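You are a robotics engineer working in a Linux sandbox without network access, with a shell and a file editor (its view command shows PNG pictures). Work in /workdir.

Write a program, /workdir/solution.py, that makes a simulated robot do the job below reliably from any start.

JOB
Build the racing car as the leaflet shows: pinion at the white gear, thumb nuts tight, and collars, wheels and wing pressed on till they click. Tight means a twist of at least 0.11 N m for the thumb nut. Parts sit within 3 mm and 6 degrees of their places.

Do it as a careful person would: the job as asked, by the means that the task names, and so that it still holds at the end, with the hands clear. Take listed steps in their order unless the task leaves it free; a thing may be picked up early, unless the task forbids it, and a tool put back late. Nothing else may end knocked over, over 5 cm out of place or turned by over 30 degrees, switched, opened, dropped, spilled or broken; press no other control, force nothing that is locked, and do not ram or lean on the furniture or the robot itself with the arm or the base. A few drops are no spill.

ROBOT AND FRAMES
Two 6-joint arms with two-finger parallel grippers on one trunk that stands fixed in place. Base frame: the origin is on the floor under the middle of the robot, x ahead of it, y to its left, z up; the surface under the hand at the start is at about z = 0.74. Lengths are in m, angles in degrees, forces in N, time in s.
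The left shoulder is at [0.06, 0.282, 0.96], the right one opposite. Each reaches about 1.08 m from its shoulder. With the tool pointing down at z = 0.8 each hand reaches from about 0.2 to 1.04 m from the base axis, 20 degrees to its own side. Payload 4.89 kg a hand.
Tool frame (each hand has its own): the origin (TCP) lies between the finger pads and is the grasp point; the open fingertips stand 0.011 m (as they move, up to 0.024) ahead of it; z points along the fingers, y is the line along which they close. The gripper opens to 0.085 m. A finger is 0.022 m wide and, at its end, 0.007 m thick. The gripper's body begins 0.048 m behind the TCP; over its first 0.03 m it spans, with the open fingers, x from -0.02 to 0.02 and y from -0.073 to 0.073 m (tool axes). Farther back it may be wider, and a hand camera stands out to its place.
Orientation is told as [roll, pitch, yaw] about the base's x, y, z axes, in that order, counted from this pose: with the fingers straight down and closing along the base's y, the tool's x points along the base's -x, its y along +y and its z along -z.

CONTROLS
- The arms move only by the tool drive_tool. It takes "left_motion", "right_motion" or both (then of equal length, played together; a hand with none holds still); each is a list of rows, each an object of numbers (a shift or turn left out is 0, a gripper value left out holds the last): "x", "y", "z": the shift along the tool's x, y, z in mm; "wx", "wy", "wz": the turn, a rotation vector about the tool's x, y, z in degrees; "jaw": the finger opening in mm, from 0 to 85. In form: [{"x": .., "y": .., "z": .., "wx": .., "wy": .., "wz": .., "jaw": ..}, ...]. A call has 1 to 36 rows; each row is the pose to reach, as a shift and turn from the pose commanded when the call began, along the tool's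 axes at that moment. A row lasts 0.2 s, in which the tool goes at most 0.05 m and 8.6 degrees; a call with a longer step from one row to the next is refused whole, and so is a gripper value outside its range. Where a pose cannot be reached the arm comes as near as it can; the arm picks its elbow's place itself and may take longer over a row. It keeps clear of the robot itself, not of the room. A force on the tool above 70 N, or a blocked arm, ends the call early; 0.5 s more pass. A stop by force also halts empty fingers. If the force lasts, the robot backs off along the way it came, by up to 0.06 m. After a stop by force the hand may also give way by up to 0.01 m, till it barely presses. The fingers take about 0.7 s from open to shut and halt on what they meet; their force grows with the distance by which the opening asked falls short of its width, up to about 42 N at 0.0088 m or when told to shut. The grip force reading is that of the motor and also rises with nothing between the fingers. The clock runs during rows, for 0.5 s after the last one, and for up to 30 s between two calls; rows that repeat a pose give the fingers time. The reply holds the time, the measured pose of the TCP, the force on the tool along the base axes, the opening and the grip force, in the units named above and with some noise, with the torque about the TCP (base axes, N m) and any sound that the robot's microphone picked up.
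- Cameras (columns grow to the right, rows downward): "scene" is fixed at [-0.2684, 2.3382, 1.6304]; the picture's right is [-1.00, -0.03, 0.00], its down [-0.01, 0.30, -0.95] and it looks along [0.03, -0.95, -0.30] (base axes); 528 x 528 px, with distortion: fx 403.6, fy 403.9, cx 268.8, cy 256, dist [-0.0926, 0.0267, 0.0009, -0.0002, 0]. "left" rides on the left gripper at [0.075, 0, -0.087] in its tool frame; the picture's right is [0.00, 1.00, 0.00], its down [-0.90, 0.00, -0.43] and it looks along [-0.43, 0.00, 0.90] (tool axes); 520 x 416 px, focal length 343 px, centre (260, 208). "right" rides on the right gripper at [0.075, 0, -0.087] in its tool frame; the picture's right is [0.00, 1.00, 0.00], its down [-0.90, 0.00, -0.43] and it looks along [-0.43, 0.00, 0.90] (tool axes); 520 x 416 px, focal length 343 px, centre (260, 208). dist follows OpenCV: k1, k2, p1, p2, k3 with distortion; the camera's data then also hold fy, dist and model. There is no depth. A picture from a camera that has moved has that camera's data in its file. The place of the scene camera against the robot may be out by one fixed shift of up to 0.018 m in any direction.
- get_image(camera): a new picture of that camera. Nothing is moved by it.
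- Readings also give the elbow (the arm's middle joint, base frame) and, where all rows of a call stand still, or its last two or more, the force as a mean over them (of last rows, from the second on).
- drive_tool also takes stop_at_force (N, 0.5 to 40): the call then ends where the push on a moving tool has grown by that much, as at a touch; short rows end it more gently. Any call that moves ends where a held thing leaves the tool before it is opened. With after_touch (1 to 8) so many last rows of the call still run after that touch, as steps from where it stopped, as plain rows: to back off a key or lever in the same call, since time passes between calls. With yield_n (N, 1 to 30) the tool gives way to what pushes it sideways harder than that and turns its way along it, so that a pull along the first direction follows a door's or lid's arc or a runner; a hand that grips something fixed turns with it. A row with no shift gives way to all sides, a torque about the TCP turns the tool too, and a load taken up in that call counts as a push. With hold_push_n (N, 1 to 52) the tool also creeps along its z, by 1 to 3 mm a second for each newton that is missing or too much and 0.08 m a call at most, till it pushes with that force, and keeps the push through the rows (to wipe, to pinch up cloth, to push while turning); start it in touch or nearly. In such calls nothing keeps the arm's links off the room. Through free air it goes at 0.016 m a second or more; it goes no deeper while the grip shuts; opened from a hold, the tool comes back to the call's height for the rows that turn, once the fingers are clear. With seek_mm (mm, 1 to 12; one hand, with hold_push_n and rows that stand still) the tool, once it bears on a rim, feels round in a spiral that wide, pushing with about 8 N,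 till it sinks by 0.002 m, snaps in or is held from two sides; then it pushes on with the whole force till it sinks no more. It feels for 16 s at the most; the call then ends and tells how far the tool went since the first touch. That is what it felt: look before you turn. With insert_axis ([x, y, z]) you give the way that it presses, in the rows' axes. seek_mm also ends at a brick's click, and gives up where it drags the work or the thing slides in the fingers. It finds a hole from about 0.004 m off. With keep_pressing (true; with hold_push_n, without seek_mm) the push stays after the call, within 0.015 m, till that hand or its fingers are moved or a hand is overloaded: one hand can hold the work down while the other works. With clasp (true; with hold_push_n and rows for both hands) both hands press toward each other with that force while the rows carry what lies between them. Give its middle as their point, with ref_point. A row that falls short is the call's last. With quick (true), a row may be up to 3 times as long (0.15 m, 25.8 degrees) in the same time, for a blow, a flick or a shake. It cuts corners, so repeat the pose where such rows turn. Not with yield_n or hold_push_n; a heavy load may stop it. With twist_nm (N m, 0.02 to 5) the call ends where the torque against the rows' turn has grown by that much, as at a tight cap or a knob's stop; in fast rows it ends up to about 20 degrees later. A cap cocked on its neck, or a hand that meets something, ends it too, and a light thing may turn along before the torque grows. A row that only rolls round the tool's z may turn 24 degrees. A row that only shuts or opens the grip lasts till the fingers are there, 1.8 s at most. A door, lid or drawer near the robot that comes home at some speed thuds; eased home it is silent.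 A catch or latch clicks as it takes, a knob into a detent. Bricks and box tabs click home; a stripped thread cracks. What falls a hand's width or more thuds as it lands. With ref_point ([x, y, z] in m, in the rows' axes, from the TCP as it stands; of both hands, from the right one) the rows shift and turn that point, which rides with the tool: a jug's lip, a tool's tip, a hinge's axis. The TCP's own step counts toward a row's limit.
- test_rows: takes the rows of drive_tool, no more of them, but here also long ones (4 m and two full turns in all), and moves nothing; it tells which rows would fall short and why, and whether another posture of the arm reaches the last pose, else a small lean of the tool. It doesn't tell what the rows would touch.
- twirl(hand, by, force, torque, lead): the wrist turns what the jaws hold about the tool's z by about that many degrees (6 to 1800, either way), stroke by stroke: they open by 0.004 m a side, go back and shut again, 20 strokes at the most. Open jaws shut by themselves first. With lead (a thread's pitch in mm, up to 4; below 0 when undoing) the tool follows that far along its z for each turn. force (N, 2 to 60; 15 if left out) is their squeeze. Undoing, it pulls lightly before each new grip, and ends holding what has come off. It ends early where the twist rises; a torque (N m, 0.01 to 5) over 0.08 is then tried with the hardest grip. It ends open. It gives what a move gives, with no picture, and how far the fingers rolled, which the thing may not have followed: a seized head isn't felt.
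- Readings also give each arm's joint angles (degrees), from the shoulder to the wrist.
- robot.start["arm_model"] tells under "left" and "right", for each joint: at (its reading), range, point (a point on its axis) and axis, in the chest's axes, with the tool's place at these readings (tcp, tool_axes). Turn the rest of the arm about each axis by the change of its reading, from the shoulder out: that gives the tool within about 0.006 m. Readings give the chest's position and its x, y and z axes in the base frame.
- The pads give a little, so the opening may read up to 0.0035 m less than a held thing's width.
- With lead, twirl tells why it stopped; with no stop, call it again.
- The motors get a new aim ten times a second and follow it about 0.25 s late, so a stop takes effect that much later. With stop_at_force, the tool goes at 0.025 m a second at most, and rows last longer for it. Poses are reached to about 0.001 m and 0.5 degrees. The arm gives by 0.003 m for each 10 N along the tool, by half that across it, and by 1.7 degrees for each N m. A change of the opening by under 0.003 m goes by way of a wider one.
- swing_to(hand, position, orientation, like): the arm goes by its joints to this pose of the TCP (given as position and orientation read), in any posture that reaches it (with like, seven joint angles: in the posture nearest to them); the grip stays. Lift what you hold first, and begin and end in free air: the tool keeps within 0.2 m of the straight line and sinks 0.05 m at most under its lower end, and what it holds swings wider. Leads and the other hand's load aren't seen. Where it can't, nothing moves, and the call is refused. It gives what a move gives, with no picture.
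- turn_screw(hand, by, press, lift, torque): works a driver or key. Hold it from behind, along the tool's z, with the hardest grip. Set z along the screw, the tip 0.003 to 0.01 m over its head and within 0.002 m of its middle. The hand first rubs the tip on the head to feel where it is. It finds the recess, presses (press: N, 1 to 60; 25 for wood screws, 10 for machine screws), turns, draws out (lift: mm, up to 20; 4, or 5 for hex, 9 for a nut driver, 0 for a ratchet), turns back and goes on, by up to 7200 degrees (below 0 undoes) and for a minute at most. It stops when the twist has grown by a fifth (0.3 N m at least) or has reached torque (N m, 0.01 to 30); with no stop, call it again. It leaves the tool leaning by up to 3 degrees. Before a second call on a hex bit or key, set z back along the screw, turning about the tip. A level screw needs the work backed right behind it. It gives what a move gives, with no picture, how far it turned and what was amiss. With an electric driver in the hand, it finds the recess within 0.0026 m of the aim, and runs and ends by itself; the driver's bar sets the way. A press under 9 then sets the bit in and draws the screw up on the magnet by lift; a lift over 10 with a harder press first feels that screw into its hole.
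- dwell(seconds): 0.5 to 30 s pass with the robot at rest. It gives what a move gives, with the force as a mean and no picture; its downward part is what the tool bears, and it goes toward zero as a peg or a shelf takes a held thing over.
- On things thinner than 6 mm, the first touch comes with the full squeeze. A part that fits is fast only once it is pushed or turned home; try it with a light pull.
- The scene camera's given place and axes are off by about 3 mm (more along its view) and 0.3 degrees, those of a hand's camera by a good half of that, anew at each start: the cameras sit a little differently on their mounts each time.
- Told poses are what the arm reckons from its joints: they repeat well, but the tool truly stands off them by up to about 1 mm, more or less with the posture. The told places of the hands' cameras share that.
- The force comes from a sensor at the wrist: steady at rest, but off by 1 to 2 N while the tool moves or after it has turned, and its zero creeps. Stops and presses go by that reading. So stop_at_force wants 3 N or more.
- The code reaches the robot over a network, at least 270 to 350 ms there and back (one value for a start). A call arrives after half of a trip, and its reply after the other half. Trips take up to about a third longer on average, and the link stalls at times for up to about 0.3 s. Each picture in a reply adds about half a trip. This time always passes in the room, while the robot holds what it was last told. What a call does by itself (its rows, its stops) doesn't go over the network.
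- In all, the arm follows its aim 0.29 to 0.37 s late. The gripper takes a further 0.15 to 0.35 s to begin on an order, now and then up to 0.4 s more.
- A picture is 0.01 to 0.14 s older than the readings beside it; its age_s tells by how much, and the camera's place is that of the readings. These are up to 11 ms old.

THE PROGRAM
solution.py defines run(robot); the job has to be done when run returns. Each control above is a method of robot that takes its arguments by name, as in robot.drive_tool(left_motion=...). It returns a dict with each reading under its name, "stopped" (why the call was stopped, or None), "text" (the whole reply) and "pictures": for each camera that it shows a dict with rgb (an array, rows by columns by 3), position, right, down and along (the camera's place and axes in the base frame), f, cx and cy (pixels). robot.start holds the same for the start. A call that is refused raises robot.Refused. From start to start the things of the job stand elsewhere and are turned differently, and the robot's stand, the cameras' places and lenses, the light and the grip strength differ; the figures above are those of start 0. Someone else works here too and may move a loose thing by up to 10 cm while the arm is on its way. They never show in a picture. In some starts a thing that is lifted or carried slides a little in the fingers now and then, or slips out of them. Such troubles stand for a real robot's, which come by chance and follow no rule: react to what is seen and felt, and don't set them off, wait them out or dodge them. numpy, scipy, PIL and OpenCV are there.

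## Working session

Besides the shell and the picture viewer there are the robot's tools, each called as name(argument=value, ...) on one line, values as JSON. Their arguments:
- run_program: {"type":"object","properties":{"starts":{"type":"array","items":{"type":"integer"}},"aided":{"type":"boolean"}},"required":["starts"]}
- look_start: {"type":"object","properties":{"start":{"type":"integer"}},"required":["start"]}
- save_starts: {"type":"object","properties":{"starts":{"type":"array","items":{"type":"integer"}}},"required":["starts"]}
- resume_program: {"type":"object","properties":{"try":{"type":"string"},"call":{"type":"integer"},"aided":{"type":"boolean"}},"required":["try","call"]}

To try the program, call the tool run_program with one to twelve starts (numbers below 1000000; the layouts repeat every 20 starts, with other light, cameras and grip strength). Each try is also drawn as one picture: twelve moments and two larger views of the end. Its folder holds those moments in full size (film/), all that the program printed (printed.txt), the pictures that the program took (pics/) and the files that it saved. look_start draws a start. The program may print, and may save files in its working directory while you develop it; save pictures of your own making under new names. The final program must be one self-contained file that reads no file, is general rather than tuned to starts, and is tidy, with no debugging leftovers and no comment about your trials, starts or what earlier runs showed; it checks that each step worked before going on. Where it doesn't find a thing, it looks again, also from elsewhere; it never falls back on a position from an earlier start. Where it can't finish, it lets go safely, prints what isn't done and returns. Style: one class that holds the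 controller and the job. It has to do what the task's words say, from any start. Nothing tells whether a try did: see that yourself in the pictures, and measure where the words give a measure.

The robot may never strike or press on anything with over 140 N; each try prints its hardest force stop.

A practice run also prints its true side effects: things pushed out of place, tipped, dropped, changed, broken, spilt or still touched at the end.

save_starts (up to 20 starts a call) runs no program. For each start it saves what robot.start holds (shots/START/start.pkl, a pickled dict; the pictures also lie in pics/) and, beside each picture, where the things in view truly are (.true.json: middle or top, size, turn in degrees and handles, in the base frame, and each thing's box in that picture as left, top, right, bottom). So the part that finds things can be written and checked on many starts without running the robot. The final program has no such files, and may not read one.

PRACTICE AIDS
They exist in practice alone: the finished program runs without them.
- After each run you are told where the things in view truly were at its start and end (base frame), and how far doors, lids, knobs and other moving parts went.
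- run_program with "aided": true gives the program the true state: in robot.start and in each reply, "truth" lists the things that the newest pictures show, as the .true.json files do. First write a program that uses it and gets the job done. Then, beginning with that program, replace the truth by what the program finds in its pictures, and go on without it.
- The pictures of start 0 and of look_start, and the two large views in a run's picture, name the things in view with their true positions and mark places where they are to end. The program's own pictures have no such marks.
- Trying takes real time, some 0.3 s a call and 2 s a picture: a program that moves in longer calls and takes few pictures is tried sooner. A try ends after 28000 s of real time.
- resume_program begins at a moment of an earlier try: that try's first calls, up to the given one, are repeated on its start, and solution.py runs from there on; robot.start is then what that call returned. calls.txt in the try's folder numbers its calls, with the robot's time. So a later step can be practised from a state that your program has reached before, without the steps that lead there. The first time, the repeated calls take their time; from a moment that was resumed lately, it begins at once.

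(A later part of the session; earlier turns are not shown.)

```bash
cd /workdir && cat src/e_job.py
```

```text
# ---------------------------------------------------------------- the job

STATIONS = [(720, 300, 1080, -15), (640, 280, 1060, 0), (440, 330, 1060, 0), (480, 90, 1060, 0)]
PUSHES = 14
ATTEMPTS = 12


class CarBuilder:
    """Drives the two arms through the leaflet's steps."""

    def __init__(self, robot):
        self.robot = robot
        self.state = robot.start
        self.cameras = {}
        self.overview = []
        self.car = None
        self.fixtures = []
        self.chocks = []
        self.parts = []
        self.grip = None
        self.clicked = False

    # ---- readings and moves

    def tool(self, hand):
        pose = shift(*np.multiply(self.state[hand + "_position"], 1000))
        pose[:3, :3] = Rotation.from_euler("xyz", self.state[hand + "_orientation"], degrees=True).as_matrix()
        return pose @ DOWN

    def jaw(self, hand):
        return self.state[hand + "_gripper_width"] * 1000

    def holding(self):
        return bool(self.grip) and abs(self.jaw(self.grip.hand) - self.grip.width) < 4

    def things(self, without=None):
        """All that is known to stand on the bench, as (shape, pose) pairs; the chassis comes first."""
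        return self.fixtures + [(part.kind.shape, part.pose) for part in self.parts
                                if part.known and part is not without]

    def call(self, control, **arguments):
        try:
            self.state = getattr(self.robot, control)(**arguments)
        except self.robot.Refused as refusal:
            self.state = {**self.state, "stopped": str(refusal), "heard": None}
        heard = str(self.state.get("heard"))
        if "snap" in heard or "pop" in heard:
            self.clicked = heard.rfind("snap") > heard.rfind("pop")

    def drive(self, hand, poses, jaw=None, **options):
        """Moves the tool through the poses; tells whether it got there without a stop."""
        for start in range(0, len(poses), 36):
            moves = inverse(self.tool(hand)) @ np.array(poses[start:start + 36])
            rows = [dict(zip(("x", "y", "z", "wx", "wy", "wz"), map(float, (*move[:3, 3], *rotation_vector(move)))),
                         **({} if jaw is None else {"jaw": float(jaw)})) for move in moves]
            self.call("drive_tool", **{hand + "_motion": rows}, **options)
            if self.state["stopped"]:
                return False
        return True

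    def line(self, hand, goal, step=5, jaw=None, force=10):
        """A straight move that ends at a touch."""
        return self.drive(hand, between(self.tool(hand), goal, step, 5) + [goal], jaw, stop_at_force=force)

    def set_jaw(self, hand, jaw):
        self.drive(hand, [self.tool(hand)] * 2, jaw)

    def travel(self, hand, goal):
        """Goes to the goal over everything on the bench; an empty hand opens on its way."""
        if self.holding() and self.grip.hand == hand:
            loads, step, jaw = loads_of(self.grip), 24, None
        else:
            loads, step, jaw = [(gripper_shape(OPEN), np.eye(4))], 42, OPEN
        return self.drive(hand, plan_route(hand, self.tool(hand), goal, loads, self.things(), step), jaw)

    def park(self, hand):
        goal = shift(380, 470 * SIDES[hand], 1040) @ DOWN
        if gap(self.tool(hand), goal)[0] > 20:
            self.travel(hand, goal)

    def standoff(self, hand, tool):
        """The pose behind a grip from which the open hand sees the part."""
        for back in (65, 85, 110, 140):
            pose = within_reach(hand, tool @ shift(z=-back))
            if finger_room(pose, (OPEN, OPEN), self.things()) > 3:
                break
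        return pose

    def withdraw(self, hand, jaw):
        """Opens the fingers so far and draws them back."""
        self.grip = None
        self.set_jaw(hand, jaw)
        tool = self.tool(hand)
        for force in (10, 20):
            if self.line(hand, tool @ shift(z=-25), force=force):
                break
        self.drive(hand, between(self.tool(hand), self.standoff(hand, tool), 15, 5))

    # ---- looking

    def photo(self, hand):
        return self.robot.get_image(camera=hand)["pictures"][hand]

    def look(self, hand):
        mount, white = self.cameras[hand]
        return make_view(self.photo(hand), self.tool(hand), mount, self.jaw(hand), white)

    def look_from(self, hand, tool):
        self.park(HANDS[hand == "left"])
        self.travel(hand, tool)
        return self.look(hand)

    def look_around(self, part, place, reach, views=()):
        """The views given, and two more, each from a new side, of a place where the part may be."""
        views = list(views)
        for _ in range(2):
            stance = plan_look(place, reach, self.things(part), [view.pose[:3, 3] for view in views])
            if stance:
                views.append(self.look_from(*stance))
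        return views

    def survey(self, offset=0):
        """Pictures the whole bench with both hands; the first time, it also calibrates their cameras."""
        self.overview = []
        for hand in HANDS:
            shots = [] if hand in self.cameras else [(self.robot.start["pictures"][hand], self.tool(hand))]
            for x, y, z, pitch in STATIONS:
                self.travel(hand, shift(x, (y + offset) * SIDES[hand], z) @ turn(y=pitch) @ DOWN)
                shots.append((self.photo(hand), self.tool(hand)))
            if hand not in self.cameras:
                pictures = [picture for picture, _ in shots]
                self.cameras[hand] = find_mount(pictures[1:]), bench_white(pictures)
            mount, white = self.cameras[hand]
            self.overview += [make_view(picture, tool, mount, OPEN, white) for picture, tool in shots]
            self.park(hand)

    def take_stock(self):
        """Finds the chassis, and as many of the parts as the first pictures show."""
        for offset in (0, -70, 70):
            self.survey(offset)
            score, car = find_car(self.overview)
            if score > 0.2:
                break
        else:
            return False
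        self.car, self.fixtures = car, [(shape, car) for shape in (CHASSIS, STAND, LEAFLETS)]
        self.parts = [SimpleNamespace(kind=step.kind, pose=None, known=False, views=[], step=None) for step in STEPS]
        for _, rivals in itertools.groupby(KINDS.values(), lambda kind: kind.keys):
            found = [(score, pose, kind) for kind in rivals
                     for score, pose in find_parts(self.overview, kind, kind.rests[:1], self.things(), self.near_car)]
            for _, pose, kind in sorted(found, key=first, reverse=True):
                missing = [part for part in self.parts if part.kind is kind and not part.known]
                if missing and not any(overlap(kind.shape, pose, *thing) for thing in self.things()):
                    self.locate(missing[0], pose, self.overview)
        self.chocks = [(CHOCK, part.pose) for part in self.parts if part.known and part.kind.is_wheel]
        return True

    def near_car(self, place):
        return abs(apply(inverse(self.car), place)[0]) < 450

    def search(self, part):
        """Looks for a part where it was last, then all over the bench, and then on and under the car."""
        last, views = (self.car if part.pose is None else part.pose)[:3, 3], []

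        def wanted(place):
            return self.near_car(place) or np.linalg.norm(place - last) < 160

        sides = [apply(self.car, np.array([60 * side, -40, -20])) for side in (-1, 1)]
        for place in (last, None, *sides, None):
            if place is None:
                for hand in HANDS:
                    self.park(hand)
                self.survey(-70 if len(views) < 5 else 70)
                views += self.overview
                found = find_parts(views, part.kind, part.kind.rests, self.things(), wanted)
            else:
                place, close = np.r_[place[:2], PLATE_Z + 10], []
                for _ in range(2):
                    close = self.look_around(part, place, 250, close)
                found = find_parts(close, part.kind, part.kind.rests, self.things(), wanted)
                if all(score < 1.5 * part.kind.least for score, _ in found):
                    found += [(0.85 * score, pose) for score, pose in find_askew(close, part.kind, place, self.things())]
                views += close
            if found:
                found = [(score, righted(part.kind, pose)) for score, pose in found]
                self.locate(part, max(found, key=lambda pair: pair[0] * (1.15 if pair[1][2, 2] > 0.7 else 1))[1], views)
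                return True
        return False

    def refine(self, part, view):
        """Takes a loose part's pose from a close view, helped by earlier ones; tells whether it is still there."""
        shape, place, others = part.kind.shape, part.pose[:3, 3], self.things(part)
        found = poses_near([view], view, shape, [(shift(*-place[:2]) @ part.pose, 360)], place, others)
        score, pose = max(found, key=first)
        views = [view]
        if gap(pose, part.pose)[0] < 9:
            views += part.views
            best = views if visible_edges(view, shape, pose, others)[2] < 0.75 else [view]
            poses = [fit(best, shape, start, (2, 2, 0, 0, 0, 4), others) for start in (pose, part.pose)]
            if verdict([view], shape, poses[1], others) > 0.85 * score:
                poses.sort(key=lambda pose: -verdict(views, shape, pose, others))
            pose = poses[0]
        part.known = score > part.kind.least
        if part.known:
            self.locate(part, pose, views)
        return part.known

    def locate(self, part, pose, views):
        """Notes where a loose part lies, and the views that show it there."""
        if part.kind.is_wheel:
            pose = facing_right(views, part.kind.shape, pose, part.pose if part.known else pose, self.things(part))
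        part.pose, part.known, part.views = pose, True, views

    def sits(self, step, part, views):
        """Whether the views show the part at its seat."""
        shape, others = part.kind.shape, self.things(part)
        car = fit(views, CHASSIS, self.car, (1.5, 1.5, 0.7, 0.1, 0.1, 0.3), self.things()[3:])
        pose = fit(views, shape, car @ step.seat, (2, 2, 1, 3, 3, 3), others, reach=5)
        off, angle = gap(pose, car @ step.seat)
        return verdict(views, shape, pose, others) > 0.7 * part.kind.least and off < 3 and angle < 5

    # ---- handling

    def spare_poses(self, part, rest):
        """Poses on free spots of the bench in which to put a part down."""
        place = part.pose[:3, 3]
        spots = [place]
        for spot in free_spots(self.overview, (place + self.car[:3, 3]) / 2, part.kind.shape.radius + 15,
                               self.things() + self.chocks):
            if self.near_car(spot) and all(np.linalg.norm(spot - other) > 90 for other in spots):
                spots.append(spot)
            if len(spots) > 2:
                break
        return [shift(*spot[:2]) @ turn(z=yaw) @ rest for spot in spots[1:] for yaw in range(0, 360, 45)]

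    def plan(self, step, part, present):
        """A grip that takes the part to the step's seat, or else to a spot where it lies better."""
        kind, grip = part.kind, None
        others = self.things(part) + [chock for chock in self.chocks if gap(chock[1], part.pose)[0] > 15]
        if step:
            steepest = 2 if step.fastening == "screw" else STEEPEST
            grip = plan_grip(kind, part.pose, [self.car @ step.seat], others, steepest, present=present)
        rests = np.array([rest for rest, _ in kind.rests[kind.is_wheel:]])
        for rest in rests[:max(np.argmax(rests[:, 2, :3] @ part.pose[2, :3]), 1)]:
            if not grip:
                goals = self.spare_poses(part, rest)
                grip = goals and plan_grip(kind, part.pose, goals, others, relay=True, present=present)
        return grip

    def aim(self, step, part):
        """Brings a hand over the part and looks till the grip suits what is seen; gives that grip, or None."""
        present, eyes = None, []
        for _ in range(4):
            grip = self.plan(step, part, present)
            if grip and present and present[0] == grip.hand and gap(present[1], grip.tool)[1] < 25:
                return grip
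            if grip:
                present = grip.hand, self.standoff(grip.hand, grip.tool)
            else:
                present = None if eyes else plan_look(part.pose[:3, 3], 200, self.things(part), eyes)
            if not present:
                break
            view = self.look_from(*present)
            eyes.append(view.pose[:3, 3])
            if not self.refine(part, view):
                break
        return None

    def make_room(self, part):
        """Moves the nearest loose part away from one that can't be got at."""
        near = [(gap(other.pose, part.pose)[0], other) for other in self.parts
                if other.known and not other.step and other is not part]
        length, neighbour = min(near, key=first, default=(np.inf, None))
        if length > 110:
            part.known = False
            return
        grip = self.aim(None, neighbour)
        if grip and self.pick(neighbour, grip):
            self.set_down(neighbour)

    def pick(self, part, grip):
        """Takes the part and draws it out from under whatever overhangs it."""
        hand = grip.hand
        self.set_jaw(hand, grip.opening)
        self.drive(hand, glide(hand, [self.tool(hand), self.standoff(hand, grip.tool), grip.tool @ shift(z=-45)], 15))
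        if self.line(hand, grip.tool, force=8):
            error = inverse(self.tool(hand)) @ grip.tool
            grip.in_hand = shift(error[0, 3], 0, error[2, 3]) @ turn(y=rotation_vector(error)[1]) @ grip.in_hand
            self.grip = grip
            self.set_jaw(hand, 0)
        if not self.holding():
            self.withdraw(hand, grip.opening)
            return False
        part.known, part.views = False, []
        if not (self.drive(hand, grip.way_out, stop_at_force=14) and self.holding()):
            self.let_go(part)
            return False
        return True

    def let_go(self, part):
        """Notes where the part is left, or where it was when it slipped, and draws the hand back."""
        grip = self.grip
        part.pose, part.known = self.tool(grip.hand) @ grip.in_hand, self.holding()
        self.withdraw(grip.hand, grip.width + 5)

    def set_down(self, part):
        """Puts the held part on a free spot."""
        grip, hand, others = self.grip, self.grip.hand, self.things() + self.chocks

        def trouble(pose):
            tool = pose @ inverse(grip.in_hand)
            return effort(hand, tool) - finger_room(tool, (grip.width, grip.width + 5), others)

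        if self.holding():
            goals = [grip.goal] if grip.relay else self.spare_poses(part, part.kind.rests[part.kind.is_wheel][0])
            goal = min(goals or [part.pose], key=trouble)
            tool = goal @ inverse(grip.in_hand)
            if self.travel(hand, shift(z=25) @ tool) and self.line(hand, shift(z=5) @ tool, force=8):
                self.line(hand, shift(z=-9) @ tool, 1, force=4)
        self.let_go(part)
        if part.known:
            part.pose = goal

    def push_home(self, step, seated):
        """Feeds the held part along its way, towards this tool pose; tells whether it went on.

        Where the part is stopped on a lead-in, it goes on from where that has steered it.
        """
        hand, way = self.grip.hand, self.car[:3, :3] @ step.way
        home = step.entry - 2.7 if step.fastening == "screw" else np.clip(0.3 * step.entry, 2.2, 3.2)

        def at(short):
            return shift(*(-short * way)) @ seated

        def shortfall():
            return (seated - self.tool(hand))[:3, 3] @ way

        self.clicked = False
        depths = [step.entry + 2.5]
        while depths[-1] > (0.3 if step.fastening == "click" else -2):
            depths.append(depths[-1] - (2 if 5 < depths[-1] < step.entry - 7 else 0.8))
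        if not self.line(hand, at(depths[0]), force=8):
            return False
        for force in [max(3, 0.6 * step.force)] + 7 * [step.force]:
            before = shortfall()
            self.drive(hand, [at(short) for short in depths if short < before], stop_at_force=force)
            if self.clicked or not (self.holding() and home < shortfall() < before - 0.1):
                break
            steered = (self.tool(hand) - seated)[:3, 3] + 0.4 * np.clip(self.state[hand + "_contact_force"], -1.2, 1.2)
            seated = shift(*(steered - (steered @ way) * way)) @ seated
        if step.fastening != "click":
            return self.holding() and shortfall() < home
        for short in (-0.8, -1.6, -2.4, -3.4):
            if self.holding() and shortfall() < home and not self.clicked:
                self.line(hand, at(short), 0.8, force=12)
        return self.clicked

    def twirl(self, hand, by, torque):
        """Turns a nut along its thread; tells whether the twist rose to this torque."""
        self.call("twirl", hand=hand, by=by, torque=torque, lead=PITCH if by > 0 else -PITCH)
        return "torque asked" in str(self.state["stopped"])

    def tighten(self, seated):
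        """Runs the thumb nut down its stud; tells whether it came tight on the brace, and else takes it off.

        The wrist reads more twist than the nut bears, so a snug nut is turned on to a firmer twist.
        """
        hand, rolled = self.grip.hand, 0
        stud, top = (self.tool(hand) @ self.grip.in_hand)[:2, 3], self.tool(hand)[2, 3]
        for by in (240, 900, 900, 900, 900, 900):
            snug = self.twirl(hand, by, SNUG_NM)
            rolled += self.state.get("fingers rolled", 0)
            height = max(top - PITCH * rolled / 360, seated[2, 3] + 1)
            if snug and height > seated[2, 3] + 3:
                break
            centred = shift(*(np.r_[stud, height] - self.tool(hand)[:3, 3])) @ self.tool(hand)
            if gap(self.tool(hand), centred)[0] > 0.9:
                self.line(hand, shift(z=5) @ centred)
                self.line(hand, centred, force=6)
            if snug:
                self.twirl(hand, 200, FIRM_NM)
                if self.twirl(hand, 90, SNUG_NM):
                    return True
        for _ in range(4):
            if not self.holding():
                self.twirl(hand, -900, 2 * FIRM_NM)
        return False

    def mount(self, step, part, fussy):
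        """Carries the held part to the car, fits it there and lets go; tells whether it went on.

        If fussy, it isn't tried with a part that has slid far in the fingers.
        """
        grip, hand, taken = self.grip, self.grip.hand, self.grip.in_hand
        way = self.car[:3, :3] @ step.way
        back = shift(*(-(step.entry + 8) * way))
        if not (self.travel(hand, shift(z=10) @ back @ self.car @ step.seat @ inverse(taken)) and self.holding()):
            return False
        views, misses = [], []
        for _ in range(PUSHES):
            tool = self.tool(hand)
            views.append(self.look(hand))
            grip.in_hand = find_in_hand(views[-1], grip.shape, tool, grip.in_hand)
            if fussy and max(gap(grip.in_hand, taken)) > 4.5:
                break
            hiding = [(grip.shape, tool @ grip.in_hand)] + self.things()[3:]
            seat = fit(views[-3:], CHASSIS, self.car, (1.5, 1.5, 0.5, 0.1, 0.1, 0.3), hiding, reach=4) @ step.seat
            across = np.array([tool[:3, 1], np.cross(way, tool[:3, 1])])
            nudge = next_try([across @ (miss - seat[:3, 3]) for miss in misses]) @ across
            seated = shift(*nudge) @ seat @ inverse(grip.in_hand)
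            if not (misses or self.line(hand, back @ seated, force=8)):
                break
            if self.push_home(step, seated) and (step.fastening != "screw" or self.tighten(seated)):
                self.withdraw(hand, max(self.jaw(hand), grip.width + 5))
                part.pose, part.known = self.car @ step.seat, True
                return True
            misses.append((self.tool(hand) @ grip.in_hand)[:3, 3])
            if not (self.holding() and self.line(hand, back @ seated, force=20)):
                break
        return False

    def inspect(self, step, part, views):
        """Whether the part sits right, by these views or else by some more from close by."""
        part.known = (self.sits(step, part, views)
                      or self.sits(step, part, self.look_around(part, part.pose[:3, 3], 200)))
        part.step = step if part.known else None
        return part.known

    def complete(self, step):
        """Does one step of the leaflet, starting it again after whatever goes wrong."""
        seat = self.car @ step.seat
        for attempt in range(ATTEMPTS):
            part = min((part for part in self.parts if part.kind is step.kind and not part.step),
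                       key=lambda part: gap(part.pose, seat)[0] if part.known else 0)
            if not (part.known or self.search(part)):
                return False
            if not step.fastening and gap(part.pose, seat)[0] < 2 and self.sits(step, part, part.views):
                part.step = step
                return True
            grip = self.aim(step, part)
            if part.known and not grip:
                self.make_room(part)
            if not (grip and self.pick(part, grip)):
                continue
            if not grip.relay and self.mount(step, part, attempt < ATTEMPTS / 2):
                if self.inspect(step, part, [self.look(grip.hand)]):
                    return True
            elif self.grip:
                self.set_down(part)
        return False

    def build(self):
        if not self.take_stock():
            print("Not done: the chassis was not found.")
            return
        for step in STEPS:
            if not self.complete(step):
                break
        for hand in HANDS:
            self.park(hand)
        missing = [part.kind.name for part in self.parts if not part.step]
        print("Not fitted: " + ", ".join(missing) if missing else "The car is built.")


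def run(robot):
    CarBuilder(robot).build()
```

```bash
cd /workdir && cat src/c_vision.py
```

```text
# ---------------------------------------------------------------- pictures

# Each colour, against the bench's own: log red/green, log blue/green, the range of its
# saturation (as a factor on these two), its spread, and the range of its log brightness.
PALETTE = np.array([
    (-0.03, 0.10, 0.3, 1.6, 0.13, -4.0, -0.75),  # BLACK
    (0.00, 0.07, 0.3, 1.5, 0.09, -1.7, -0.35),   # GREY
    (-0.03, 0.06, 0.0, 1.8, 0.10, -0.7, 1.0),    # WHITE
    (1.20, -0.14, 0.5, 1.3, 0.16, -1.3, 0.7),    # RED
    (0.66, -0.92, 0.5, 1.6, 0.20, -1.3, 0.6),    # ORANGE
    (0.13, -0.54, 0.5, 1.5, 0.11, -1.3, 0.7),    # BRASS
    (0.12, -1.55, 0.5, 1.6, 0.20, -1.5, 0.2),    # YELLOW
    (-0.65, -0.19, 0.5, 1.8, 0.13, -1.3, 0.5),   # GREEN
    (-0.80, 0.30, 0.7, 1.8, 0.12, -1.1, 0.6),    # CYAN
    (-0.55, 0.47, 0.6, 1.7, 0.11, -1.3, 0.3),    # BLUE
    (0.52, 0.92, 0.5, 1.3, 0.17, -1.2, 0.6),     # PURPLE
    (-0.02, 0.02, -1.5, 1.5, 0.06, -0.4, 0.5),   # BENCH
    (-0.31, 0.17, 0.7, 1.3, 0.06, -0.7, 0.4),    # BLUE_MAT
    (-0.38, -0.10, 0.7, 1.3, 0.06, -0.6, 0.4),   # GREEN_MAT
], np.float32)
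DIRECTIONS = 8
NEUTRAL = 90


def likeness(tints, colours):
    """How well, from 0 to 1, tints (log red/green, log blue/green, log brightness) suit colours."""
    a, b, value = np.moveaxis(tints, -1, 0)
    to_a, to_b, pale, vivid, spread, dark, bright = np.moveaxis(PALETTE[colours], -1, 0)
    saturation = np.clip((a * to_a + b * to_b) / (to_a ** 2 + to_b ** 2), pale, vivid)
    off_hue = ((a - saturation * to_a) ** 2 + (b - saturation * to_b) ** 2) / spread ** 2
    return np.exp(-0.5 * (off_hue + ((value - np.clip(value, dark, bright)) / 0.15) ** 2))


def bench_white(pictures):
    """The bench's colour for one camera: the common tint that has the blue mat's beside it."""
    pixels = np.vstack([cv2.blur(picture["rgb"], (3, 3))[:250:2, ::2].reshape(-1, 3) for picture in pictures]) + 1.0
    a, b = np.log(pixels[:, ::2] / pixels[:, 1:2]).T
    counts = cv2.GaussianBlur(np.histogram2d(a, b, 100, [(-1, 1)] * 2)[0], (0, 0), 2.5) + 1
    both = counts * np.roll(counts, (20, -11), (0, 1))
    bench_a, bench_b = np.array(np.unravel_index(both.argmax(), both.shape)) * 0.02 - 0.99
    bench = pixels[np.hypot(a - bench_a, b - bench_b) < 0.08]
    return np.median(bench[bench[:, 1] >= 0.6 * np.percentile(bench[:, 1], 85)], 0).astype(np.float32)


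def make_view(picture, tool, mount, jaw, white):
    """A hand camera's picture with its pose, its tints and the pixels that the gripper leaves free."""
    tone = cv2.GaussianBlur(picture["rgb"].astype(np.float32), (0, 0), 0.6) / white
    logs = np.log(np.where(picture["rgb"] > 243, tone.max(2, keepdims=True), tone) + 0.04)
    view = SimpleNamespace(pose=tool @ mount, focal=picture["f"], tone=tone,
                           centre=np.array([picture["cx"], picture["cy"]]) - 0.5,
                           tints=np.dstack([logs[..., ::2] - logs[..., 1:2], logs.max(2)]),
                           free=np.zeros(tone.shape[:2], np.uint8), maps=None)
    view.free[3:-3, 3:-3] = 1
    for solid in gripper_shape(round(jaw)).solids[:6]:
        outline = silhouette(view, apply(tool, solid))
        cv2.fillConvexPoly(view.free, outline, 0)
        cv2.polylines(view.free, [outline], True, 0, 6)
    return view


def project(view, points):
    """Pixels of points, and the points in the camera's frame."""
    local = (points - view.pose[:3, 3]) @ view.pose[:3, :3]
    return local[..., :2] / np.maximum(local[..., 2:], 5) * view.focal + view.centre, local


def silhouette(view, points):
    return cv2.convexHull(np.clip(project(view, points)[0], -20000, 20000).round().astype(np.int32))


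def ground(view, pixels, height):
    """Where the rays of these pixels meet a level."""
    rays = np.insert((pixels - view.centre) / view.focal, 2, 1, axis=-1) @ view.pose[:3, :3].T
    return view.pose[:3, 3] + rays * (height - view.pose[2, 3]) / np.minimum(rays[..., 2:], -0.05)


def pixel_index(view, pixels):
    rows, columns = view.free.shape
    return (np.clip(pixels[..., 1] + 0.5, 0, rows - 1).astype(np.int32),
            np.clip(pixels[..., 0] + 0.5, 0, columns - 1).astype(np.int32))


def unhidden(points, eye, others):
    """Which points none of the other (shape, pose) pairs hides from the eye."""
    seen = np.ones(len(points), bool)
    rays = (points - eye) / np.linalg.norm(points - eye, axis=1, keepdims=True)
    for shape, pose in others:
        towards = pose[:3, 3] - eye
        near = np.flatnonzero(seen & (towards @ towards - (rays @ towards) ** 2 < (shape.radius + 1) ** 2))
        if len(near):
            back = inverse(pose)
            seen[near] = ~hides(shape, apply(back, points[near] - 1.5 * rays[near]), apply(back, eye), 0.6)
    return seen


def in_sight(view, points, others):
    """Which points lie in the picture, behind neither the gripper nor other things."""
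    seen = view.free[pixel_index(view, project(view, points)[0])] > 0
    seen[seen] = unhidden(points[seen], view.pose[:3, 3], others)
    return seen


def visible_edges(view, shape, pose, others):
    """Indices of the edge samples in sight, which are outline, and their share of all that face the eye."""
    index, outline = edges_seen(shape, apply(inverse(pose), view.pose[:3, 3]), 1500)
    seen = in_sight(view, apply(pose, shape.edge[index]), others)
    return index[seen], outline[seen], seen.sum() / max(len(seen), 1)


def edge_normals(view, local, along):
    normals = np.cross(local, along @ view.pose[:3, :3])[:, :2]
    return normals / (np.linalg.norm(normals, axis=1, keepdims=True) + 1e-9)


def match_edges(view, shape, pose, index, reach):
    """Looks across each model edge for the picture's edge.

    Gives the offsets in pixels, their weights, and how the offsets change as the points move.
    """
    pixels, local = project(view, apply(pose, shape.edge[index]))
    normals = edge_normals(view, local, shape.edge_along[index] @ pose[:3, :3].T)
    steps = np.arange(-reach - 1, reach + 1.01, 0.5)
    across = pixels[:, None] + steps[:, None] * normals[:, None]
    profile = sum(cv2.remap(view.tone, (across + side * normals[:, None, ::-1] * [1, -1]).astype(np.float32),
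                            None, cv2.INTER_CUBIC, borderMode=cv2.BORDER_REPLICATE) for side in (-1, 0, 1)) / 3
    slope = np.linalg.norm(profile[:, 2:] - profile[:, :-2], axis=2)
    before, peak, after = slope[:, :-2], slope[:, 1:-1], slope[:, 2:]
    offsets = steps[2:-2] + np.clip(0.25 * (before - after) / np.minimum(before - 2 * peak + after, -1e-6), -1, 1)
    weights = ((peak > before) & (peak >= after)) * peak ** 2 / (peak ** 2 + 0.07 ** 2)
    best = np.arange(len(index)), np.argmax(weights * np.sqrt(peak) * np.exp(-(offsets / reach) ** 2), 1)
    change = np.c_[normals, -np.sum(normals * local[:, :2], 1) / local[:, 2]] * view.focal / local[:, 2:]
    return offsets[best], weights[best], change @ view.pose[:3, :3].T


def fit(views, shape, pose, spread, others=(), axes=np.eye(4), reach=3):
    """Moves a pose till the shape's edges lie on those of the pictures.

    The spread tells how far it may shift along, and turn about, each of the axes.
    """
    stiffness = 1 / (np.array(spread, float) + 1e-4) ** 2
    frame, moved = axes[:3, :3], np.zeros(6)
    for stage, search in enumerate((reach, reach, max(reach // 2, 2), 2, 2, 1.5, 1.5)):
        if stage in (0, 3):
            sights = [(view, visible_edges(view, shape, pose, others)[0]) for view in views]
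        normal, gradient = np.diag(stiffness), -stiffness * moved
        for view, index in sights:
            if len(index) > 8:
                offsets, weights, change = match_edges(view, shape, pose, index, search)
                weights = weights / (1 + (offsets / (0.4 * search)) ** 2) ** 2 * min(1, 60 / len(index))
                levers = np.radians(np.cross(shape.edge[index] @ pose[:3, :3].T, change))
                jacobian = np.c_[change @ frame, levers @ frame]
                normal = normal + jacobian.T @ (jacobian * weights[:, None])
                gradient = gradient + jacobian.T @ (weights * offsets)
        step = np.linalg.solve(normal, gradient)
        moved += step
        pose = shift(*(pose[:3, 3] + frame @ step[:3])) @ turn(*(frame @ step[3:])) @ shift(*-pose[:3, 3]) @ pose
    return pose


def agreement(view, shape, pose, others=()):
    """How well, from 0 to 1, a picture shows the shape's edges and colours there, and the share in sight."""
    index, outline, share = visible_edges(view, shape, pose, others)
    skin = skin_seen(shape, apply(inverse(pose), view.pose[:3, 3]), 400)
    skin = skin[in_sight(view, apply(pose, shape.skin[skin]), others)]
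    if len(index) < 12 or len(skin) < 8:
        return 0.0, 0.0
    offsets, weights, _ = match_edges(view, shape, pose, index, 2)
    slack = 0.8 + 0.4 * view.focal / np.linalg.norm(pose[:3, 3] - view.pose[:3, 3])
    edges = np.average(weights * np.exp(-(offsets / slack) ** 2), weights=np.where(outline, 1, 0.4))
    colours = shape.skin_colour[skin]
    like = likeness(view.tints[pixel_index(view, project(view, apply(pose, shape.skin[skin]))[0])], colours)
    return edges * np.average(like, weights=np.bincount(colours)[colours] ** -0.5), share


def verdict(views, shape, pose, others=()):
    """The agreement over all pictures, with more say for those that show much of it from near."""
    scores, says = [0.0], [0.05]
    for view in views:
        score, share = agreement(view, shape, pose, others)
        scores.append(score)
        says.append(share ** 2 * 450 / np.linalg.norm(pose[:3, 3] - view.pose[:3, 3]))
    return np.average(scores, weights=says)


def find_mount(pictures):
    """The camera's true pose on the gripper, from where its pictures show the open fingers."""
    blend = {**pictures[0], "rgb": np.mean([picture["rgb"] for picture in pictures], 0)}
    view = make_view(blend, np.eye(4), CAMERA, OPEN, np.float32(170))
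    view.free[:] = 1
    view.free[378:] = view.free[318:, :108] = view.free[318:, -108:] = 0
    index, outline, _ = visible_edges(view, OPEN_FINGERS, np.eye(4), ())
    rim_only = SimpleNamespace(**{**vars(OPEN_FINGERS), "edge_sharp": False})
    index = index[outline]
    local = project(view, rim_only.edge[index])[1]
    normals = edge_normals(view, local, rim_only.edge_along[index])
    outward = (rim_only.side_a + rim_only.side_b)[index] @ CAMERA[:3, :3]
    normals *= np.sign(np.sum(np.cross(local, rim_only.edge_along[index] @ CAMERA[:3, :3]) * outward, 1))[:, None]
    trials = np.mgrid[-4.5:4.6:0.5, -4.5:4.6:0.5, -9:9.1].reshape(3, -1).T @ CAMERA[:3, :3].T
    pixels = project(view, rim_only.edge[index] + trials[:, None])[0]
    outside, inside = (cv2.remap(view.tints[..., 2], (pixels + side * normals).astype(np.float32), None,
                                 cv2.INTER_LINEAR) for side in (1.5, -1.5))
    rough = shift(*trials[np.mean(outside - inside, 1).argmax()])
    return inverse(fit([view], rim_only, rough, (2, 2, 2, 0.15, 0.15, 0.15))) @ CAMERA


def cue_maps(view):
    """One map for each colour, then one for each direction of edges."""
    if view.maps is None:
        maps = [cv2.GaussianBlur(likeness(view.tints, colour), (0, 0), 1.0) for colour in range(ANY)]
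        by_column, by_row = (cv2.Sobel(view.tone, -1, *order) / 8 for order in ((1, 0), (0, 1)))
        for angle in np.arange(DIRECTIONS) * np.pi / DIRECTIONS:
            cos, sin = np.float32([np.cos(angle), np.sin(angle)])
            slope = np.maximum(np.linalg.norm(cos * by_column + sin * by_row, axis=2)
                               - np.linalg.norm(cos * by_row - sin * by_column, axis=2), 0)
            maps.append(cv2.GaussianBlur(slope / (slope + 0.1), (0, 0), 1.0) * 1.4)
        view.maps = np.where(view.free > 0, np.minimum(maps, 1) * 255, NEUTRAL).astype(np.uint8)
    return view.maps


def sweep(view, shape, pose, shifts):
    """The best of many shifts of one pose by the picture's cue maps, as (score, pose)."""
    eye, maps = apply(inverse(pose), view.pose[:3, 3]), cue_maps(view)
    (index, outline), skin = edges_seen(shape, eye, 160), skin_seen(shape, eye, 120)
    if not len(index) or not len(skin):
        return 0.0, pose
    edge, colours = apply(pose, shape.edge[index]), shape.skin_colour[skin]
    normals = edge_normals(view, project(view, edge)[1], shape.edge_along[index] @ pose[:3, :3].T)
    directions = ANY + np.round(heading(normals.T) / 180 * DIRECTIONS).astype(int) % DIRECTIONS
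    scores = 1.0
    for points, layers, weights in ((edge, directions, np.where(outline, 1, 0.4)),
                                    (apply(pose, shape.skin[skin]), colours, np.bincount(colours)[colours] ** -0.5)):
        rows, columns = pixel_index(view, project(view, points + shifts[:, None])[0])
        scores = scores * (maps[layers, rows, columns] @ weights) / (255 * weights.sum())
    return scores.max(), shift(*shifts[scores.argmax()]) @ pose


def level_grid(half, step):
    steps = np.arange(-round(half / step), round(half / step) + 1) * step
    return np.array([(x, y, 0.0) for x in steps for y in steps if np.hypot(x, y) <= half + step / 2])


def blobs(view, colour, height, others):
    """Patches of a colour that no known thing explains, as (place on that level, area)."""
    maps = cue_maps(view)
    if colour == WHITE:
        print_marks = cv2.morphologyEx(view.tints[..., 2], cv2.MORPH_BLACKHAT, np.ones((7, 7)))
        paper = cv2.medianBlur(np.maximum(maps[WHITE], maps[BENCH]), 11) > 150
        patches = cv2.GaussianBlur(np.float32((print_marks > 0.1) & paper), (0, 0), 4) > 0.17
    else:
        patches = (maps[colour] > 90) & (maps[colour] > maps[BENCH:ANY].max(0))
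    patches = cv2.morphologyEx(patches * view.free, cv2.MORPH_CLOSE, np.ones((3, 3)))
    for shape, pose in others:
        for solid in shape.solids:
            outline = silhouette(view, apply(pose, solid))
            cv2.fillConvexPoly(patches, outline, 0)
            cv2.polylines(patches, [outline], True, 0, 3)
    patches = cv2.morphologyEx(patches, cv2.MORPH_OPEN, np.ones((5, 5) if colour <= WHITE else (2, 2)))
    _, _, stats, middles = cv2.connectedComponentsWithStats(patches)
    places = ground(view, middles[1:], height)
    return zip(places, stats[1:, cv2.CC_STAT_AREA] * (project(view, places)[1][:, 2] / view.focal) ** 2)


def on_bench(place):
    return 230 < place[0] < 1070 and -800 < place[1] < 600


def find_car(views):
    """The best pose of the chassis and its score; the search starts from the orange motor cradle."""
    best, tried = (0.0, None), []
    seeds = [(area, place, view) for view in views for place, area in blobs(view, ORANGE, PLATE_Z + 6, ())
             if 700 < area < 4500 and on_bench(place)]
    for _, place, view in sorted(seeds, key=lambda seed: abs(seed[0] - 1900)):
        if sum(np.linalg.norm(place - other) < 40 for other in tried) >= 2:
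            continue
        tried.append(place)
        rough = [sweep(view, CHASSIS, shift(*place) @ turn(z=yaw) @ shift(0, -80, -6), level_grid(20, 4))
                 for yaw in range(0, 360, 5)]
        pose = max(rough, key=first)[1]
        pose = max((sweep(view, CHASSIS, pose @ turn(z=yaw), level_grid(4.5, 1.5)) for yaw in range(-2, 3)), key=first)[1]
        for reach in (5, 3):
            pose = fit(views, CHASSIS, pose, (5, 5, 0.3, 0, 0, 2), reach=reach)
        best = max(best, (verdict(views, CHASSIS, pose), pose), key=first)
    return best


def first(pair):
    return pair[0]


def veiled(view, place, radius, others):
    """The view with neutral cues wherever other things hide the level around a place."""
    middle, local = project(view, place)
    half = int(min(radius * view.focal / max(local[2], 50), 200))
    pixels = (middle + np.mgrid[-half:half:2, -half:half:2].reshape(2, -1).T).round()
    hidden = np.zeros_like(view.free)
    hidden[pixel_index(view, pixels)] = ~unhidden(ground(view, pixels, place[2]), view.pose[:3, 3], others)
    maps = np.where(cv2.dilate(hidden, np.ones((5, 5))), np.uint8(NEUTRAL), cue_maps(view))
    return SimpleNamespace(**{**vars(view), "maps": maps})


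def poses_near(views, view, shape, rests, place, others):
    """The likeliest poses, with their scores, of a shape that rests on the bench near a place in one view."""
    view = veiled(view, place, shape.radius + 25, others)
    step = max(2.2 * np.linalg.norm(place - view.pose[:3, 3]) / view.focal, 0.04 * shape.radius)
    swing = min(np.degrees(1.6 * step / shape.radius), 15)
    grid = level_grid(min(0.5 * shape.radius + 6, 24), step)
    rough = [(*sweep(view, shape, shift(*place[:2]) @ turn(z=yaw) @ rest, grid), period)
             for rest, period in rests for yaw in np.arange(0, period or 1, swing)]
    found = []
    while rough and len(found) < 2 + len(rests):
        score, start, period = max(rough, key=first)
        rough = [other for other in rough if other[0] > 0.7 * score
                 and (gap(other[1], start)[1] > 25 or abs(other[1][2, 3] - start[2, 3]) > 1)]
        pose = fit(views, shape, start, (4, 4, 0, 0, 0, 8 if period else 0), others, reach=4)
        found.append((verdict(views, shape, pose, others), pose))
    return found


def find_parts(views, kind, rests, others, wanted):
    """Poses, with their scores, in which parts of a kind are lying on the bench."""
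    found, shape = [], kind.shape
    height = np.mean([rest[2, 3] for rest, _ in rests])
    seeds = [(place, view) for view in views for colour in kind.keys
             for place, area in blobs(view, colour, height, others)
             if kind.area[0] < area < kind.area[1] and on_bench(place) and wanted(place)]
    tried = []
    for place, view in sorted(seeds, key=lambda seed: np.linalg.norm(seed[0] - seed[1].pose[:3, 3])):
        sure = [pose[:3, 3] for score, pose in found if score > 1.5 * kind.least]
        if sum(np.linalg.norm(place - other) < 0.4 * shape.radius + 5 for other in tried + 2 * sure) < 4:
            tried.append(place)
            found += poses_near(views, view, shape, rests, place, others)
    return credible(found, kind, others)


def credible(found, kind, others):
    return [(score, pose) for score, pose in found
            if score > kind.least and not any(overlap(kind.shape, pose, *other) for other in others)]


def resemblance(view, maps, shape, rotations, places):
    """For many poses, roughly how well the cue maps of a view suit the shape."""
    def cues(points, layers):
        pixels = project(view, points @ rotations.transpose(0, 2, 1) + places[:, None])[0]
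        return maps[(layers, *pixel_index(view, pixels))] / 255

    def facing(points, normals):
        return eyes @ normals.T > np.sum(points * normals, 1)

    eyes = np.einsum("nij,ni->nj", rotations, view.pose[:3, 3] - places)
    skin = thinned(np.flatnonzero(shape.skin_colour != ANY), 160)
    colours = shape.skin_colour[skin]
    shown = facing(shape.skin[skin], shape.skin_normal[skin]) * np.bincount(colours)[colours] ** -0.5
    edge = thinned(np.flatnonzero(np.sum(shape.side_a * shape.side_b, 1) < 0.8), 160)
    outline = facing(shape.edge[edge], shape.side_a[edge]) != facing(shape.edge[edge], shape.side_b[edge])
    normals = np.cross(shape.edge[edge] - eyes[:, None], shape.edge_along[edge]) @ (view.pose[:3, :3].T @ rotations).mT
    directions = ANY + np.round(heading(normals.T).T / 180 * DIRECTIONS).astype(int) % DIRECTIONS
    return (np.average(cues(shape.skin[skin], colours), 1, shown + 1e-6)
            * (0.15 + np.average(cues(shape.edge[edge], directions), 1, outline + 1e-6)))


def find_askew(views, kind, place, others):
    """Poses, with their scores, of a part that has come to lie near a place, on the car or against anything else."""
    shape, maps, random = kind.shape, [], np.random.default_rng(0)
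    for view in views:
        maps.append(cue_maps(view).copy())
        for other, pose in others:
            for solid, colour in zip(other.solids, other.colours):
                if colour != ANY:
                    cv2.fillConvexPoly(maps[-1][colour], silhouette(view, apply(pose, solid)), NEUTRAL)
        maps[-1] = np.minimum(maps[-1], cue_maps(view))

    def scored(rotations, places):
        return sum(resemblance(*pair, shape, rotations, places) for pair in zip(views, maps))

    count = 20000
    lies = np.array([rest[:3, :3] for rest, _ in kind.rests[:1] * 4 + ON_SIDES + ON_TOP])
    rotations = Rotation.from_rotvec(np.outer(random.uniform(0, 2 * np.pi, count), EZ)).as_matrix() @ random.choice(lies, count)
    places = np.c_[random.normal(place[:2], 45, (count, 2)), random.uniform(TABLE_Z + 4, PLATE_Z + 55, count)]
    scores = np.concatenate([scored(*batch) for batch in zip(np.split(rotations, 20), np.split(places, 20))])
    for count, step in ((1200, 5), (500, 3.5), (250, 2), (120, 1)):
        best = np.argsort(-scores)[:count]
        rotations, places, scores = rotations[best], places[best], scores[best]
        for _ in range(25):
            turned = Rotation.from_rotvec(random.normal(0, step / shape.radius, (count, 3)) * 1.5).as_matrix() @ rotations
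            moved = places + random.normal(0, 0.5 * step, (count, 3))
            new = scored(turned, moved)
            better = new > scores
            rotations[better], places[better], scores[better] = turned[better], moved[better], new[better]
    starts, found = [], []
    for index in np.argsort(-scores):
        start = shift(*places[index])
        start[:3, :3] = rotations[index]
        if len(starts) < 12 and all(np.hypot(*gap(start, other)) > 15 for other in starts):
            starts.append(start)
            pose = fit(views, shape, fit(views, shape, start, (3, 3, 3, 8, 8, 8), others, reach=5), (1, 1, 1, 4, 4, 4), others)
            found.append((verdict(views, shape, pose, others), pose))
    return credible(found, kind, others)


def axle_hole_contrast(view, shape, pose):
    """How many times rougher the middle of the wheel's face towards the camera looks than the rest of it."""
    face = np.sign(apply(inverse(pose), view.pose[:3, 3])[0]) * shape.corners[:, 0].max()
    disc = level_grid(11, 0.5)[:, ::-1]
    brightness = np.log(view.tone[pixel_index(view, project(view, apply(pose, disc + face * EX))[0])].sum(1) + 0.1)
    _, y, z = disc.T
    middle, around = np.hypot(y, z) < 3.5, np.hypot(y, z) > 6
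    terms = np.c_[np.ones(len(y)), y, z, y * y, y * z, z * z]
    rough = (brightness - terms @ np.linalg.lstsq(terms[around], brightness[around], rcond=None)[0]) ** 2
    return np.sqrt(rough[middle].mean() / (rough[around].mean() + 0.015 ** 2))


def facing_right(views, shape, pose, expected, others):
    """The wheel's pose with its x pointing from the flat face, which has the axle hole, to the dished one."""
    votes = 0.1 * pose[:3, 0] @ expected[:3, 0]
    for view in views:
        eye = apply(inverse(pose), view.pose[:3, 3])
        if abs(eye[0]) - 15 > 0.25 * np.linalg.norm(eye) and visible_edges(view, shape, pose, others)[2] > 0.8:
            flat_side = axle_hole_contrast(view, shape, pose) > 2.8
            votes += (1 if flat_side == (eye[0] < 0) else -1) * 300 / np.linalg.norm(eye)
    return pose if votes > 0 else pose @ turn(z=180)


def find_in_hand(view, shape, tool, in_hand):
    """The pose of a held part in the tool's frame; it may have slid or turned between the pads."""
    expected = tool @ in_hand
    steady = fit([view], shape, expected, (1, 0.4, 0.4, 0.3, 1, 0.5), axes=tool, reach=4)
    slides = (level_grid(12, 1)[:, [0, 2, 1]] + 5 * EZ) @ tool[:3, :3].T
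    pivot = tool @ shift(*in_hand[:3, 3])
    rough = max((sweep(view, shape, pivot @ turn(y=angle) @ inverse(pivot) @ expected, slides)
                 for angle in range(-24, 25, 3)), key=first)[1]
    slid = fit([view], shape, rough, (2, 0.4, 2, 0.3, 4, 0.5), axes=tool, reach=4)
    has_slid = agreement(view, shape, slid)[0] > 1.1 * agreement(view, shape, steady)[0] + 0.02
    return inverse(tool) @ (slid if has_slid else steady)


def overlap(shape, pose, other_shape, other_pose):
    inner = 0.9 * shape.skin[shape.skin_colour != ANY]
    return (gap(pose, other_pose)[0] < shape.radius + other_shape.radius
            and np.mean(distance(other_shape, apply(inverse(other_pose) @ pose, inner)) < 0) > 0.03)
```

```bash
cd /workdir && cat t20.py dev_base.py dev_clumsy.py fin.py
```

```text
from dv import *
vs,n=search_views('018_start154','wing');b,v=builder('018_start154',n)
part=b.parts[-1];t=time.process_time()
print([(round(s,2),P[:3,3].round(),P[2,:3].round(1)) for s,P in sorted(find_parts(vs,part.kind,part.kind.rests,b.things(),lambda p:True),key=first)[-3:]],time.process_time()-t)
rng=np.random.default_rng(0)
for name in sys.argv[1:]:
  i=[s.kind.name for s in STEPS].index(name)
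  n=int(re.findall(r'#(\d+) photo',steplog('018_start154',name))[0]);b,v=builder('018_start154',n);part=b.parts[i];home=part.pose
  for k,(rest,_) in enumerate(part.kind.rests):
    out=[]
    for yaw in (10,100,200,300):
        part.pose=shift(*home[:2,3])@turn(z=yaw)@rest;seq=[];t=time.process_time()
        for _ in range(5):
            g=b.plan(STEPS[i],part,None)
            if not g: seq.append('X');break
            if not g.relay: seq.append('ok%d'%slant(b.car@STEPS[i].seat@inverse(g.in_hand)));break
            part.pose=g.goal;seq.append(str(np.argmax([r[2,:3]@g.goal[2,:3] for r,_ in part.kind.rests])))
        out.append('>'.join(seq)+'(%.0fs)'%(time.process_time()-t))
    print(name,k,out)


import pickle, time, traceback
np.set_printoptions(suppress=True, precision=1, linewidth=250, legacy='1.25')
KN={'electric motor':'motor','steering servo':'servo','radio receiver':'receiver','speed controller':'controller','flat battery':'battery','battery brace':'brace','foam bumper':'bumper','rear wing':'wing','thumb nut':'nut','post collar':'collar','narrow foam wheel':'narrow','wide foam wheel':'wide'}
def six(T): return np.r_[T[:3,3],rotation_vector(T)].round(1)
LOG=open('log.txt','w')
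def log(*a): print(*a,file=LOG,flush=True)
def spy(name,show):
    f=globals()[name]
    def g(*a,**k):
        r=f(*a,**k);s=show(r,*a,**k)
        if s: log('  ',name,s)
        return r
    globals()[name]=g
spy('find_askew',lambda r,v,k,p,o:str([(round(float(s),2),six(P).round().tolist()) for s,P in sorted(r,key=first,reverse=True)[:2]]))
spy('find_in_hand',lambda r,v,sh,T,ih:f'{(r-ih)[:3,3]} {rotation_vector(r@inverse(ih))} {agreement(v,sh,T@r)[0]:.2f}')
class Dev(CarBuilder):
    n=0;truth=None;events=()
    def call(self, control, **a):
        super().call(control, **a); self.n+=1
        h=a.get('hand') or ('left' if 'left_motion' in a else 'right'); l=self.state
        std=('position','orientation','contact_force','moment','gripper_width','grip_force','joint angles','elbow')
        ex={k:(v[:150] if isinstance(v,str) else v) for k,v in l.items() if k not in('pictures','truth','text','time_s','chest position','chest axes','arm_model') and not any(k==x+'_'+b for x in HANDS for b in std) and 'joints allow' not in k and 'mean force' not in k and v is not None}
        if 'as much as was asked' in ex.get('stopped',''): ex['stopped']='touch '+ex['stopped'][11:17]
        if 'left the tool' in ex.get('stopped',''): self.note('DROP')
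        o={k:v for k,v in a.items() if 'motion' not in k and k!='hand'}
        log(f"     #{self.n} t={l['time_s']} {control[:5]} {h[0]} {len(a.get(h+'_motion',[]))} {list(o.values()) or ''} p={self.loc(self.tool(h))} F={np.array(l[h+'_contact_force'])} w={self.jaw(h):.1f} {ex or ''}")
    def loc(self,T): return T[:3,3] if self.car is None else apply(inverse(self.car),T[:3,3])
    def note(self,s): self.events+=(s,);log('  !!',s)
    def photo(self, hand):
        r=self.robot.get_image(camera=hand); self.n+=1; self.truth=r.get('truth')
        pc=r['pictures'][hand]
        pickle.dump(dict(pic=pc,hand=hand,tool=self.tool(hand),jaw=self.jaw(hand),cameras=self.cameras,car=self.car,truth=self.truth,in_hand=self.grip and self.grip.in_hand,
                         chocks=[c[1] for c in self.chocks],parts=[(p.kind.name,p.pose,p.known,p.step and [s is p.step for s in STEPS].index(True)) for p in self.parts]),open(f'v{self.n:03d}.pkl','wb'))
        log(f'     #{self.n} photo {hand}')
        return pc
    def tell(self,part,pose=None):
        pose=part.pose if pose is None else pose
        c=[t for t in self.truth or [] if KN.get(t['name'])==part.kind.name]
        if not c or pose is None: return ''
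        t=min(c,key=lambda t:np.linalg.norm(np.array(t['centre'])*1000-pose[:3,3]))
        mid=apply(pose,np.array({'motor':(5.7,0,0),'servo':(0,-3,2.3),'brace':(0,0,3)}.get(part.kind.name,(0,0,0.))))
        return f"true-est {np.array(t['centre'])*1000-mid} yaw {t['yaw']}/{heading(pose[:3,0]):.1f} tilt {t['tilt']}"
    def take_stock(self):
        r=super().take_stock();log('car',self.car[:3,3],heading(self.car[:3,0]),[(p.kind.name,p.known and self.loc(p.pose)[:2].round().tolist()) for p in self.parts]);return r
    def complete(self,step):
        log('==',step.kind.name);self.events=();r=super().complete(step)
        if self.events or not r: print(step.kind.name,'ok' if r else 'FAILED',' '.join(k+(str(n) if n>1 else '') for k,n in ((k,len(list(g))) for k,g in itertools.groupby(self.events))))
        return r
    def search(self,part,*a):
        r=super().search(part,*a);self.note('search' if r else 'search-failed');log('   found',r and six(inverse(self.car)@part.pose),self.tell(part));return r
    def refine(self,part,view):
        old=part.pose;r=super().refine(part,view)
        log('   refine',r,six(inverse(old)@part.pose),f'{verdict([view],part.kind.shape,part.pose,self.things(part)):.2f}',self.tell(part))
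        if not r: self.note('gone')
        return r
    def pick(self,part,g):
        log('   grip',g.hand,f'cost {g.cost:.1f} w {g.width} slant {slant(g.tool):.0f} relay {g.relay} cam {inverse(g.in_hand)[:3,0]}',g.in_hand[:3,3])
        if g.relay: self.note('relay')
        r=super().pick(part,g)
        if not r: self.note('pick-failed')
        return r
    def push_home(self,step,seated,*a):
        p=SimpleNamespace(kind=step.kind);g=self.grip
        log('   push at',(seated@g.in_hand-self.car@step.seat)[:3,3]@self.car[:3,:3],self.tell(p,self.tool(g.hand)@g.in_hand))
        r=super().push_home(step,seated,*a);log('   pushed',r,'off',(self.tool(g.hand)-seated)[:3,3]@self.car[:3,:3])
        if not r: self.note('jam')
        return r
    def set_down(self,part):
        if self.holding() and not self.grip.relay: self.note('regrip')
        super().set_down(part)
    def twirl(self,h,by,tq):
        r=super().twirl(h,by,tq)
        if (r or tq>.2) and self.truth:
            tr=self.robot.get_image(camera=h)['truth'];self.n+=1;T=self.tool(h)
            log('   nutyaw',tq,r,self.state.get('fingers rolled'),[t['yaw'] for t in tr if t['name']=='thumb nut' and np.linalg.norm(np.array(t['centre'])*1000-T[:3,3])<40])
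        return r
    def tighten(self,seated):
        log('   gripforce',self.state[self.grip.hand+'_grip_force'])
        r=super().tighten(seated);log('   tight',r,(self.tool(self.grip.hand)-seated)[:3,3])
        if not r: self.note('not-tight')
        return r
    def sits(self,step,part,views):
        r=super().sits(step,part,views)
        shape, others = part.kind.shape, self.things(part)
        car = fit(views, CHASSIS, self.car, (1.5, 1.5, 0.7, 0.1, 0.1, 0.3), self.things()[3:])
        pose = fit(views, shape, car @ step.seat, (2, 2, 1, 3, 3, 3), others, reach=5)
        log('   sits',r,six(inverse(car@step.seat)@pose),f'{verdict(views,shape,pose,others):.2f}',self.tell(part))
        if not r: self.note('not-seated')
        return r
def run(robot):
    try: Dev(robot).build()
    except Exception: print(traceback.format_exc()[-900:])
    log('cpu',time.process_time())

class Clumsy(Dev):
    def mount(self,step,part,fussy):
        if getattr(part,'dropped',False): return super().mount(step,part,fussy)
        part.dropped=True;g=self.grip;h=g.hand
        goal=shift(z=10)@shift(*(-(step.entry+8)*(self.car[:3,:3]@step.way)))@self.car@step.seat@inverse(g.in_hand)
        path=plan_route(h,self.tool(h),goal,loads_of(g),self.things(),24)
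        over=[i for i,T in enumerate(path) if np.all(np.abs(self.loc(T@g.in_hand)[:2])<(60,140))] or [len(path)//2]
        k=int(self.rng.choice(over[:max(1,len(over)-2)]))
        self.drive(h,path[:k+1]);self.set_jaw(h,g.width+10);self.set_jaw(h,0);self.note('thrown')
        return False
    def build(self):
        self.take_stock();self.rng=np.random.default_rng(int(self.car[0,3]*100))
        for i in (0,1,2,3,4,5,6,8,9,11,13,15): self.complete(STEPS[i])
def run(robot):
    try: Clumsy(robot).build()
    except Exception: print(traceback.format_exc()[-900:])
ATTEMPTS=5
from dv import *
import re
MID={'motor':(5.7,0,0),'servo':(0,-3,2.3),'brace':(0,0,3)}
rows=[]
for pat in sys.argv[1:]:
  for r in sorted(glob.glob(f'runs/{pat}_*')):
    s=int(r.split('start')[1]);car=tcar(s);got={}
    for f in sorted(glob.glob(r+'/v*.pkl'),key=lambda f:int(re.findall(r'v(\d+)',f)[-1])):
        d=pickle.load(open(f,'rb'))
        for k,P,kn,st in d['parts']:
            if st is not None:
                c=[t for t in d['truth'] if KN.get(t['name'])==k]
                for t in c:
                    e=apply(inverse(car),np.array(t['centre'])*1000)-apply(STEPS[st].seat,np.array(MID.get(k,(0,0,0.))))
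                    if np.linalg.norm(e)<20: got[st]=np.r_[e,(t['yaw']+45)%90-45,(t['tilt']+45)%90-45]
    print(r,'car est',d['car'][:3,3]-car[:3,3])
    rows.append(got)
for i,st in enumerate(STEPS):
    a=np.array([g[i] for g in rows if i in g])
    if len(a): print(st.kind.name,len(a),'mean',a.mean(0).round(1),'min',a.min(0).round(1),'max',a.max(0).round(1))
```

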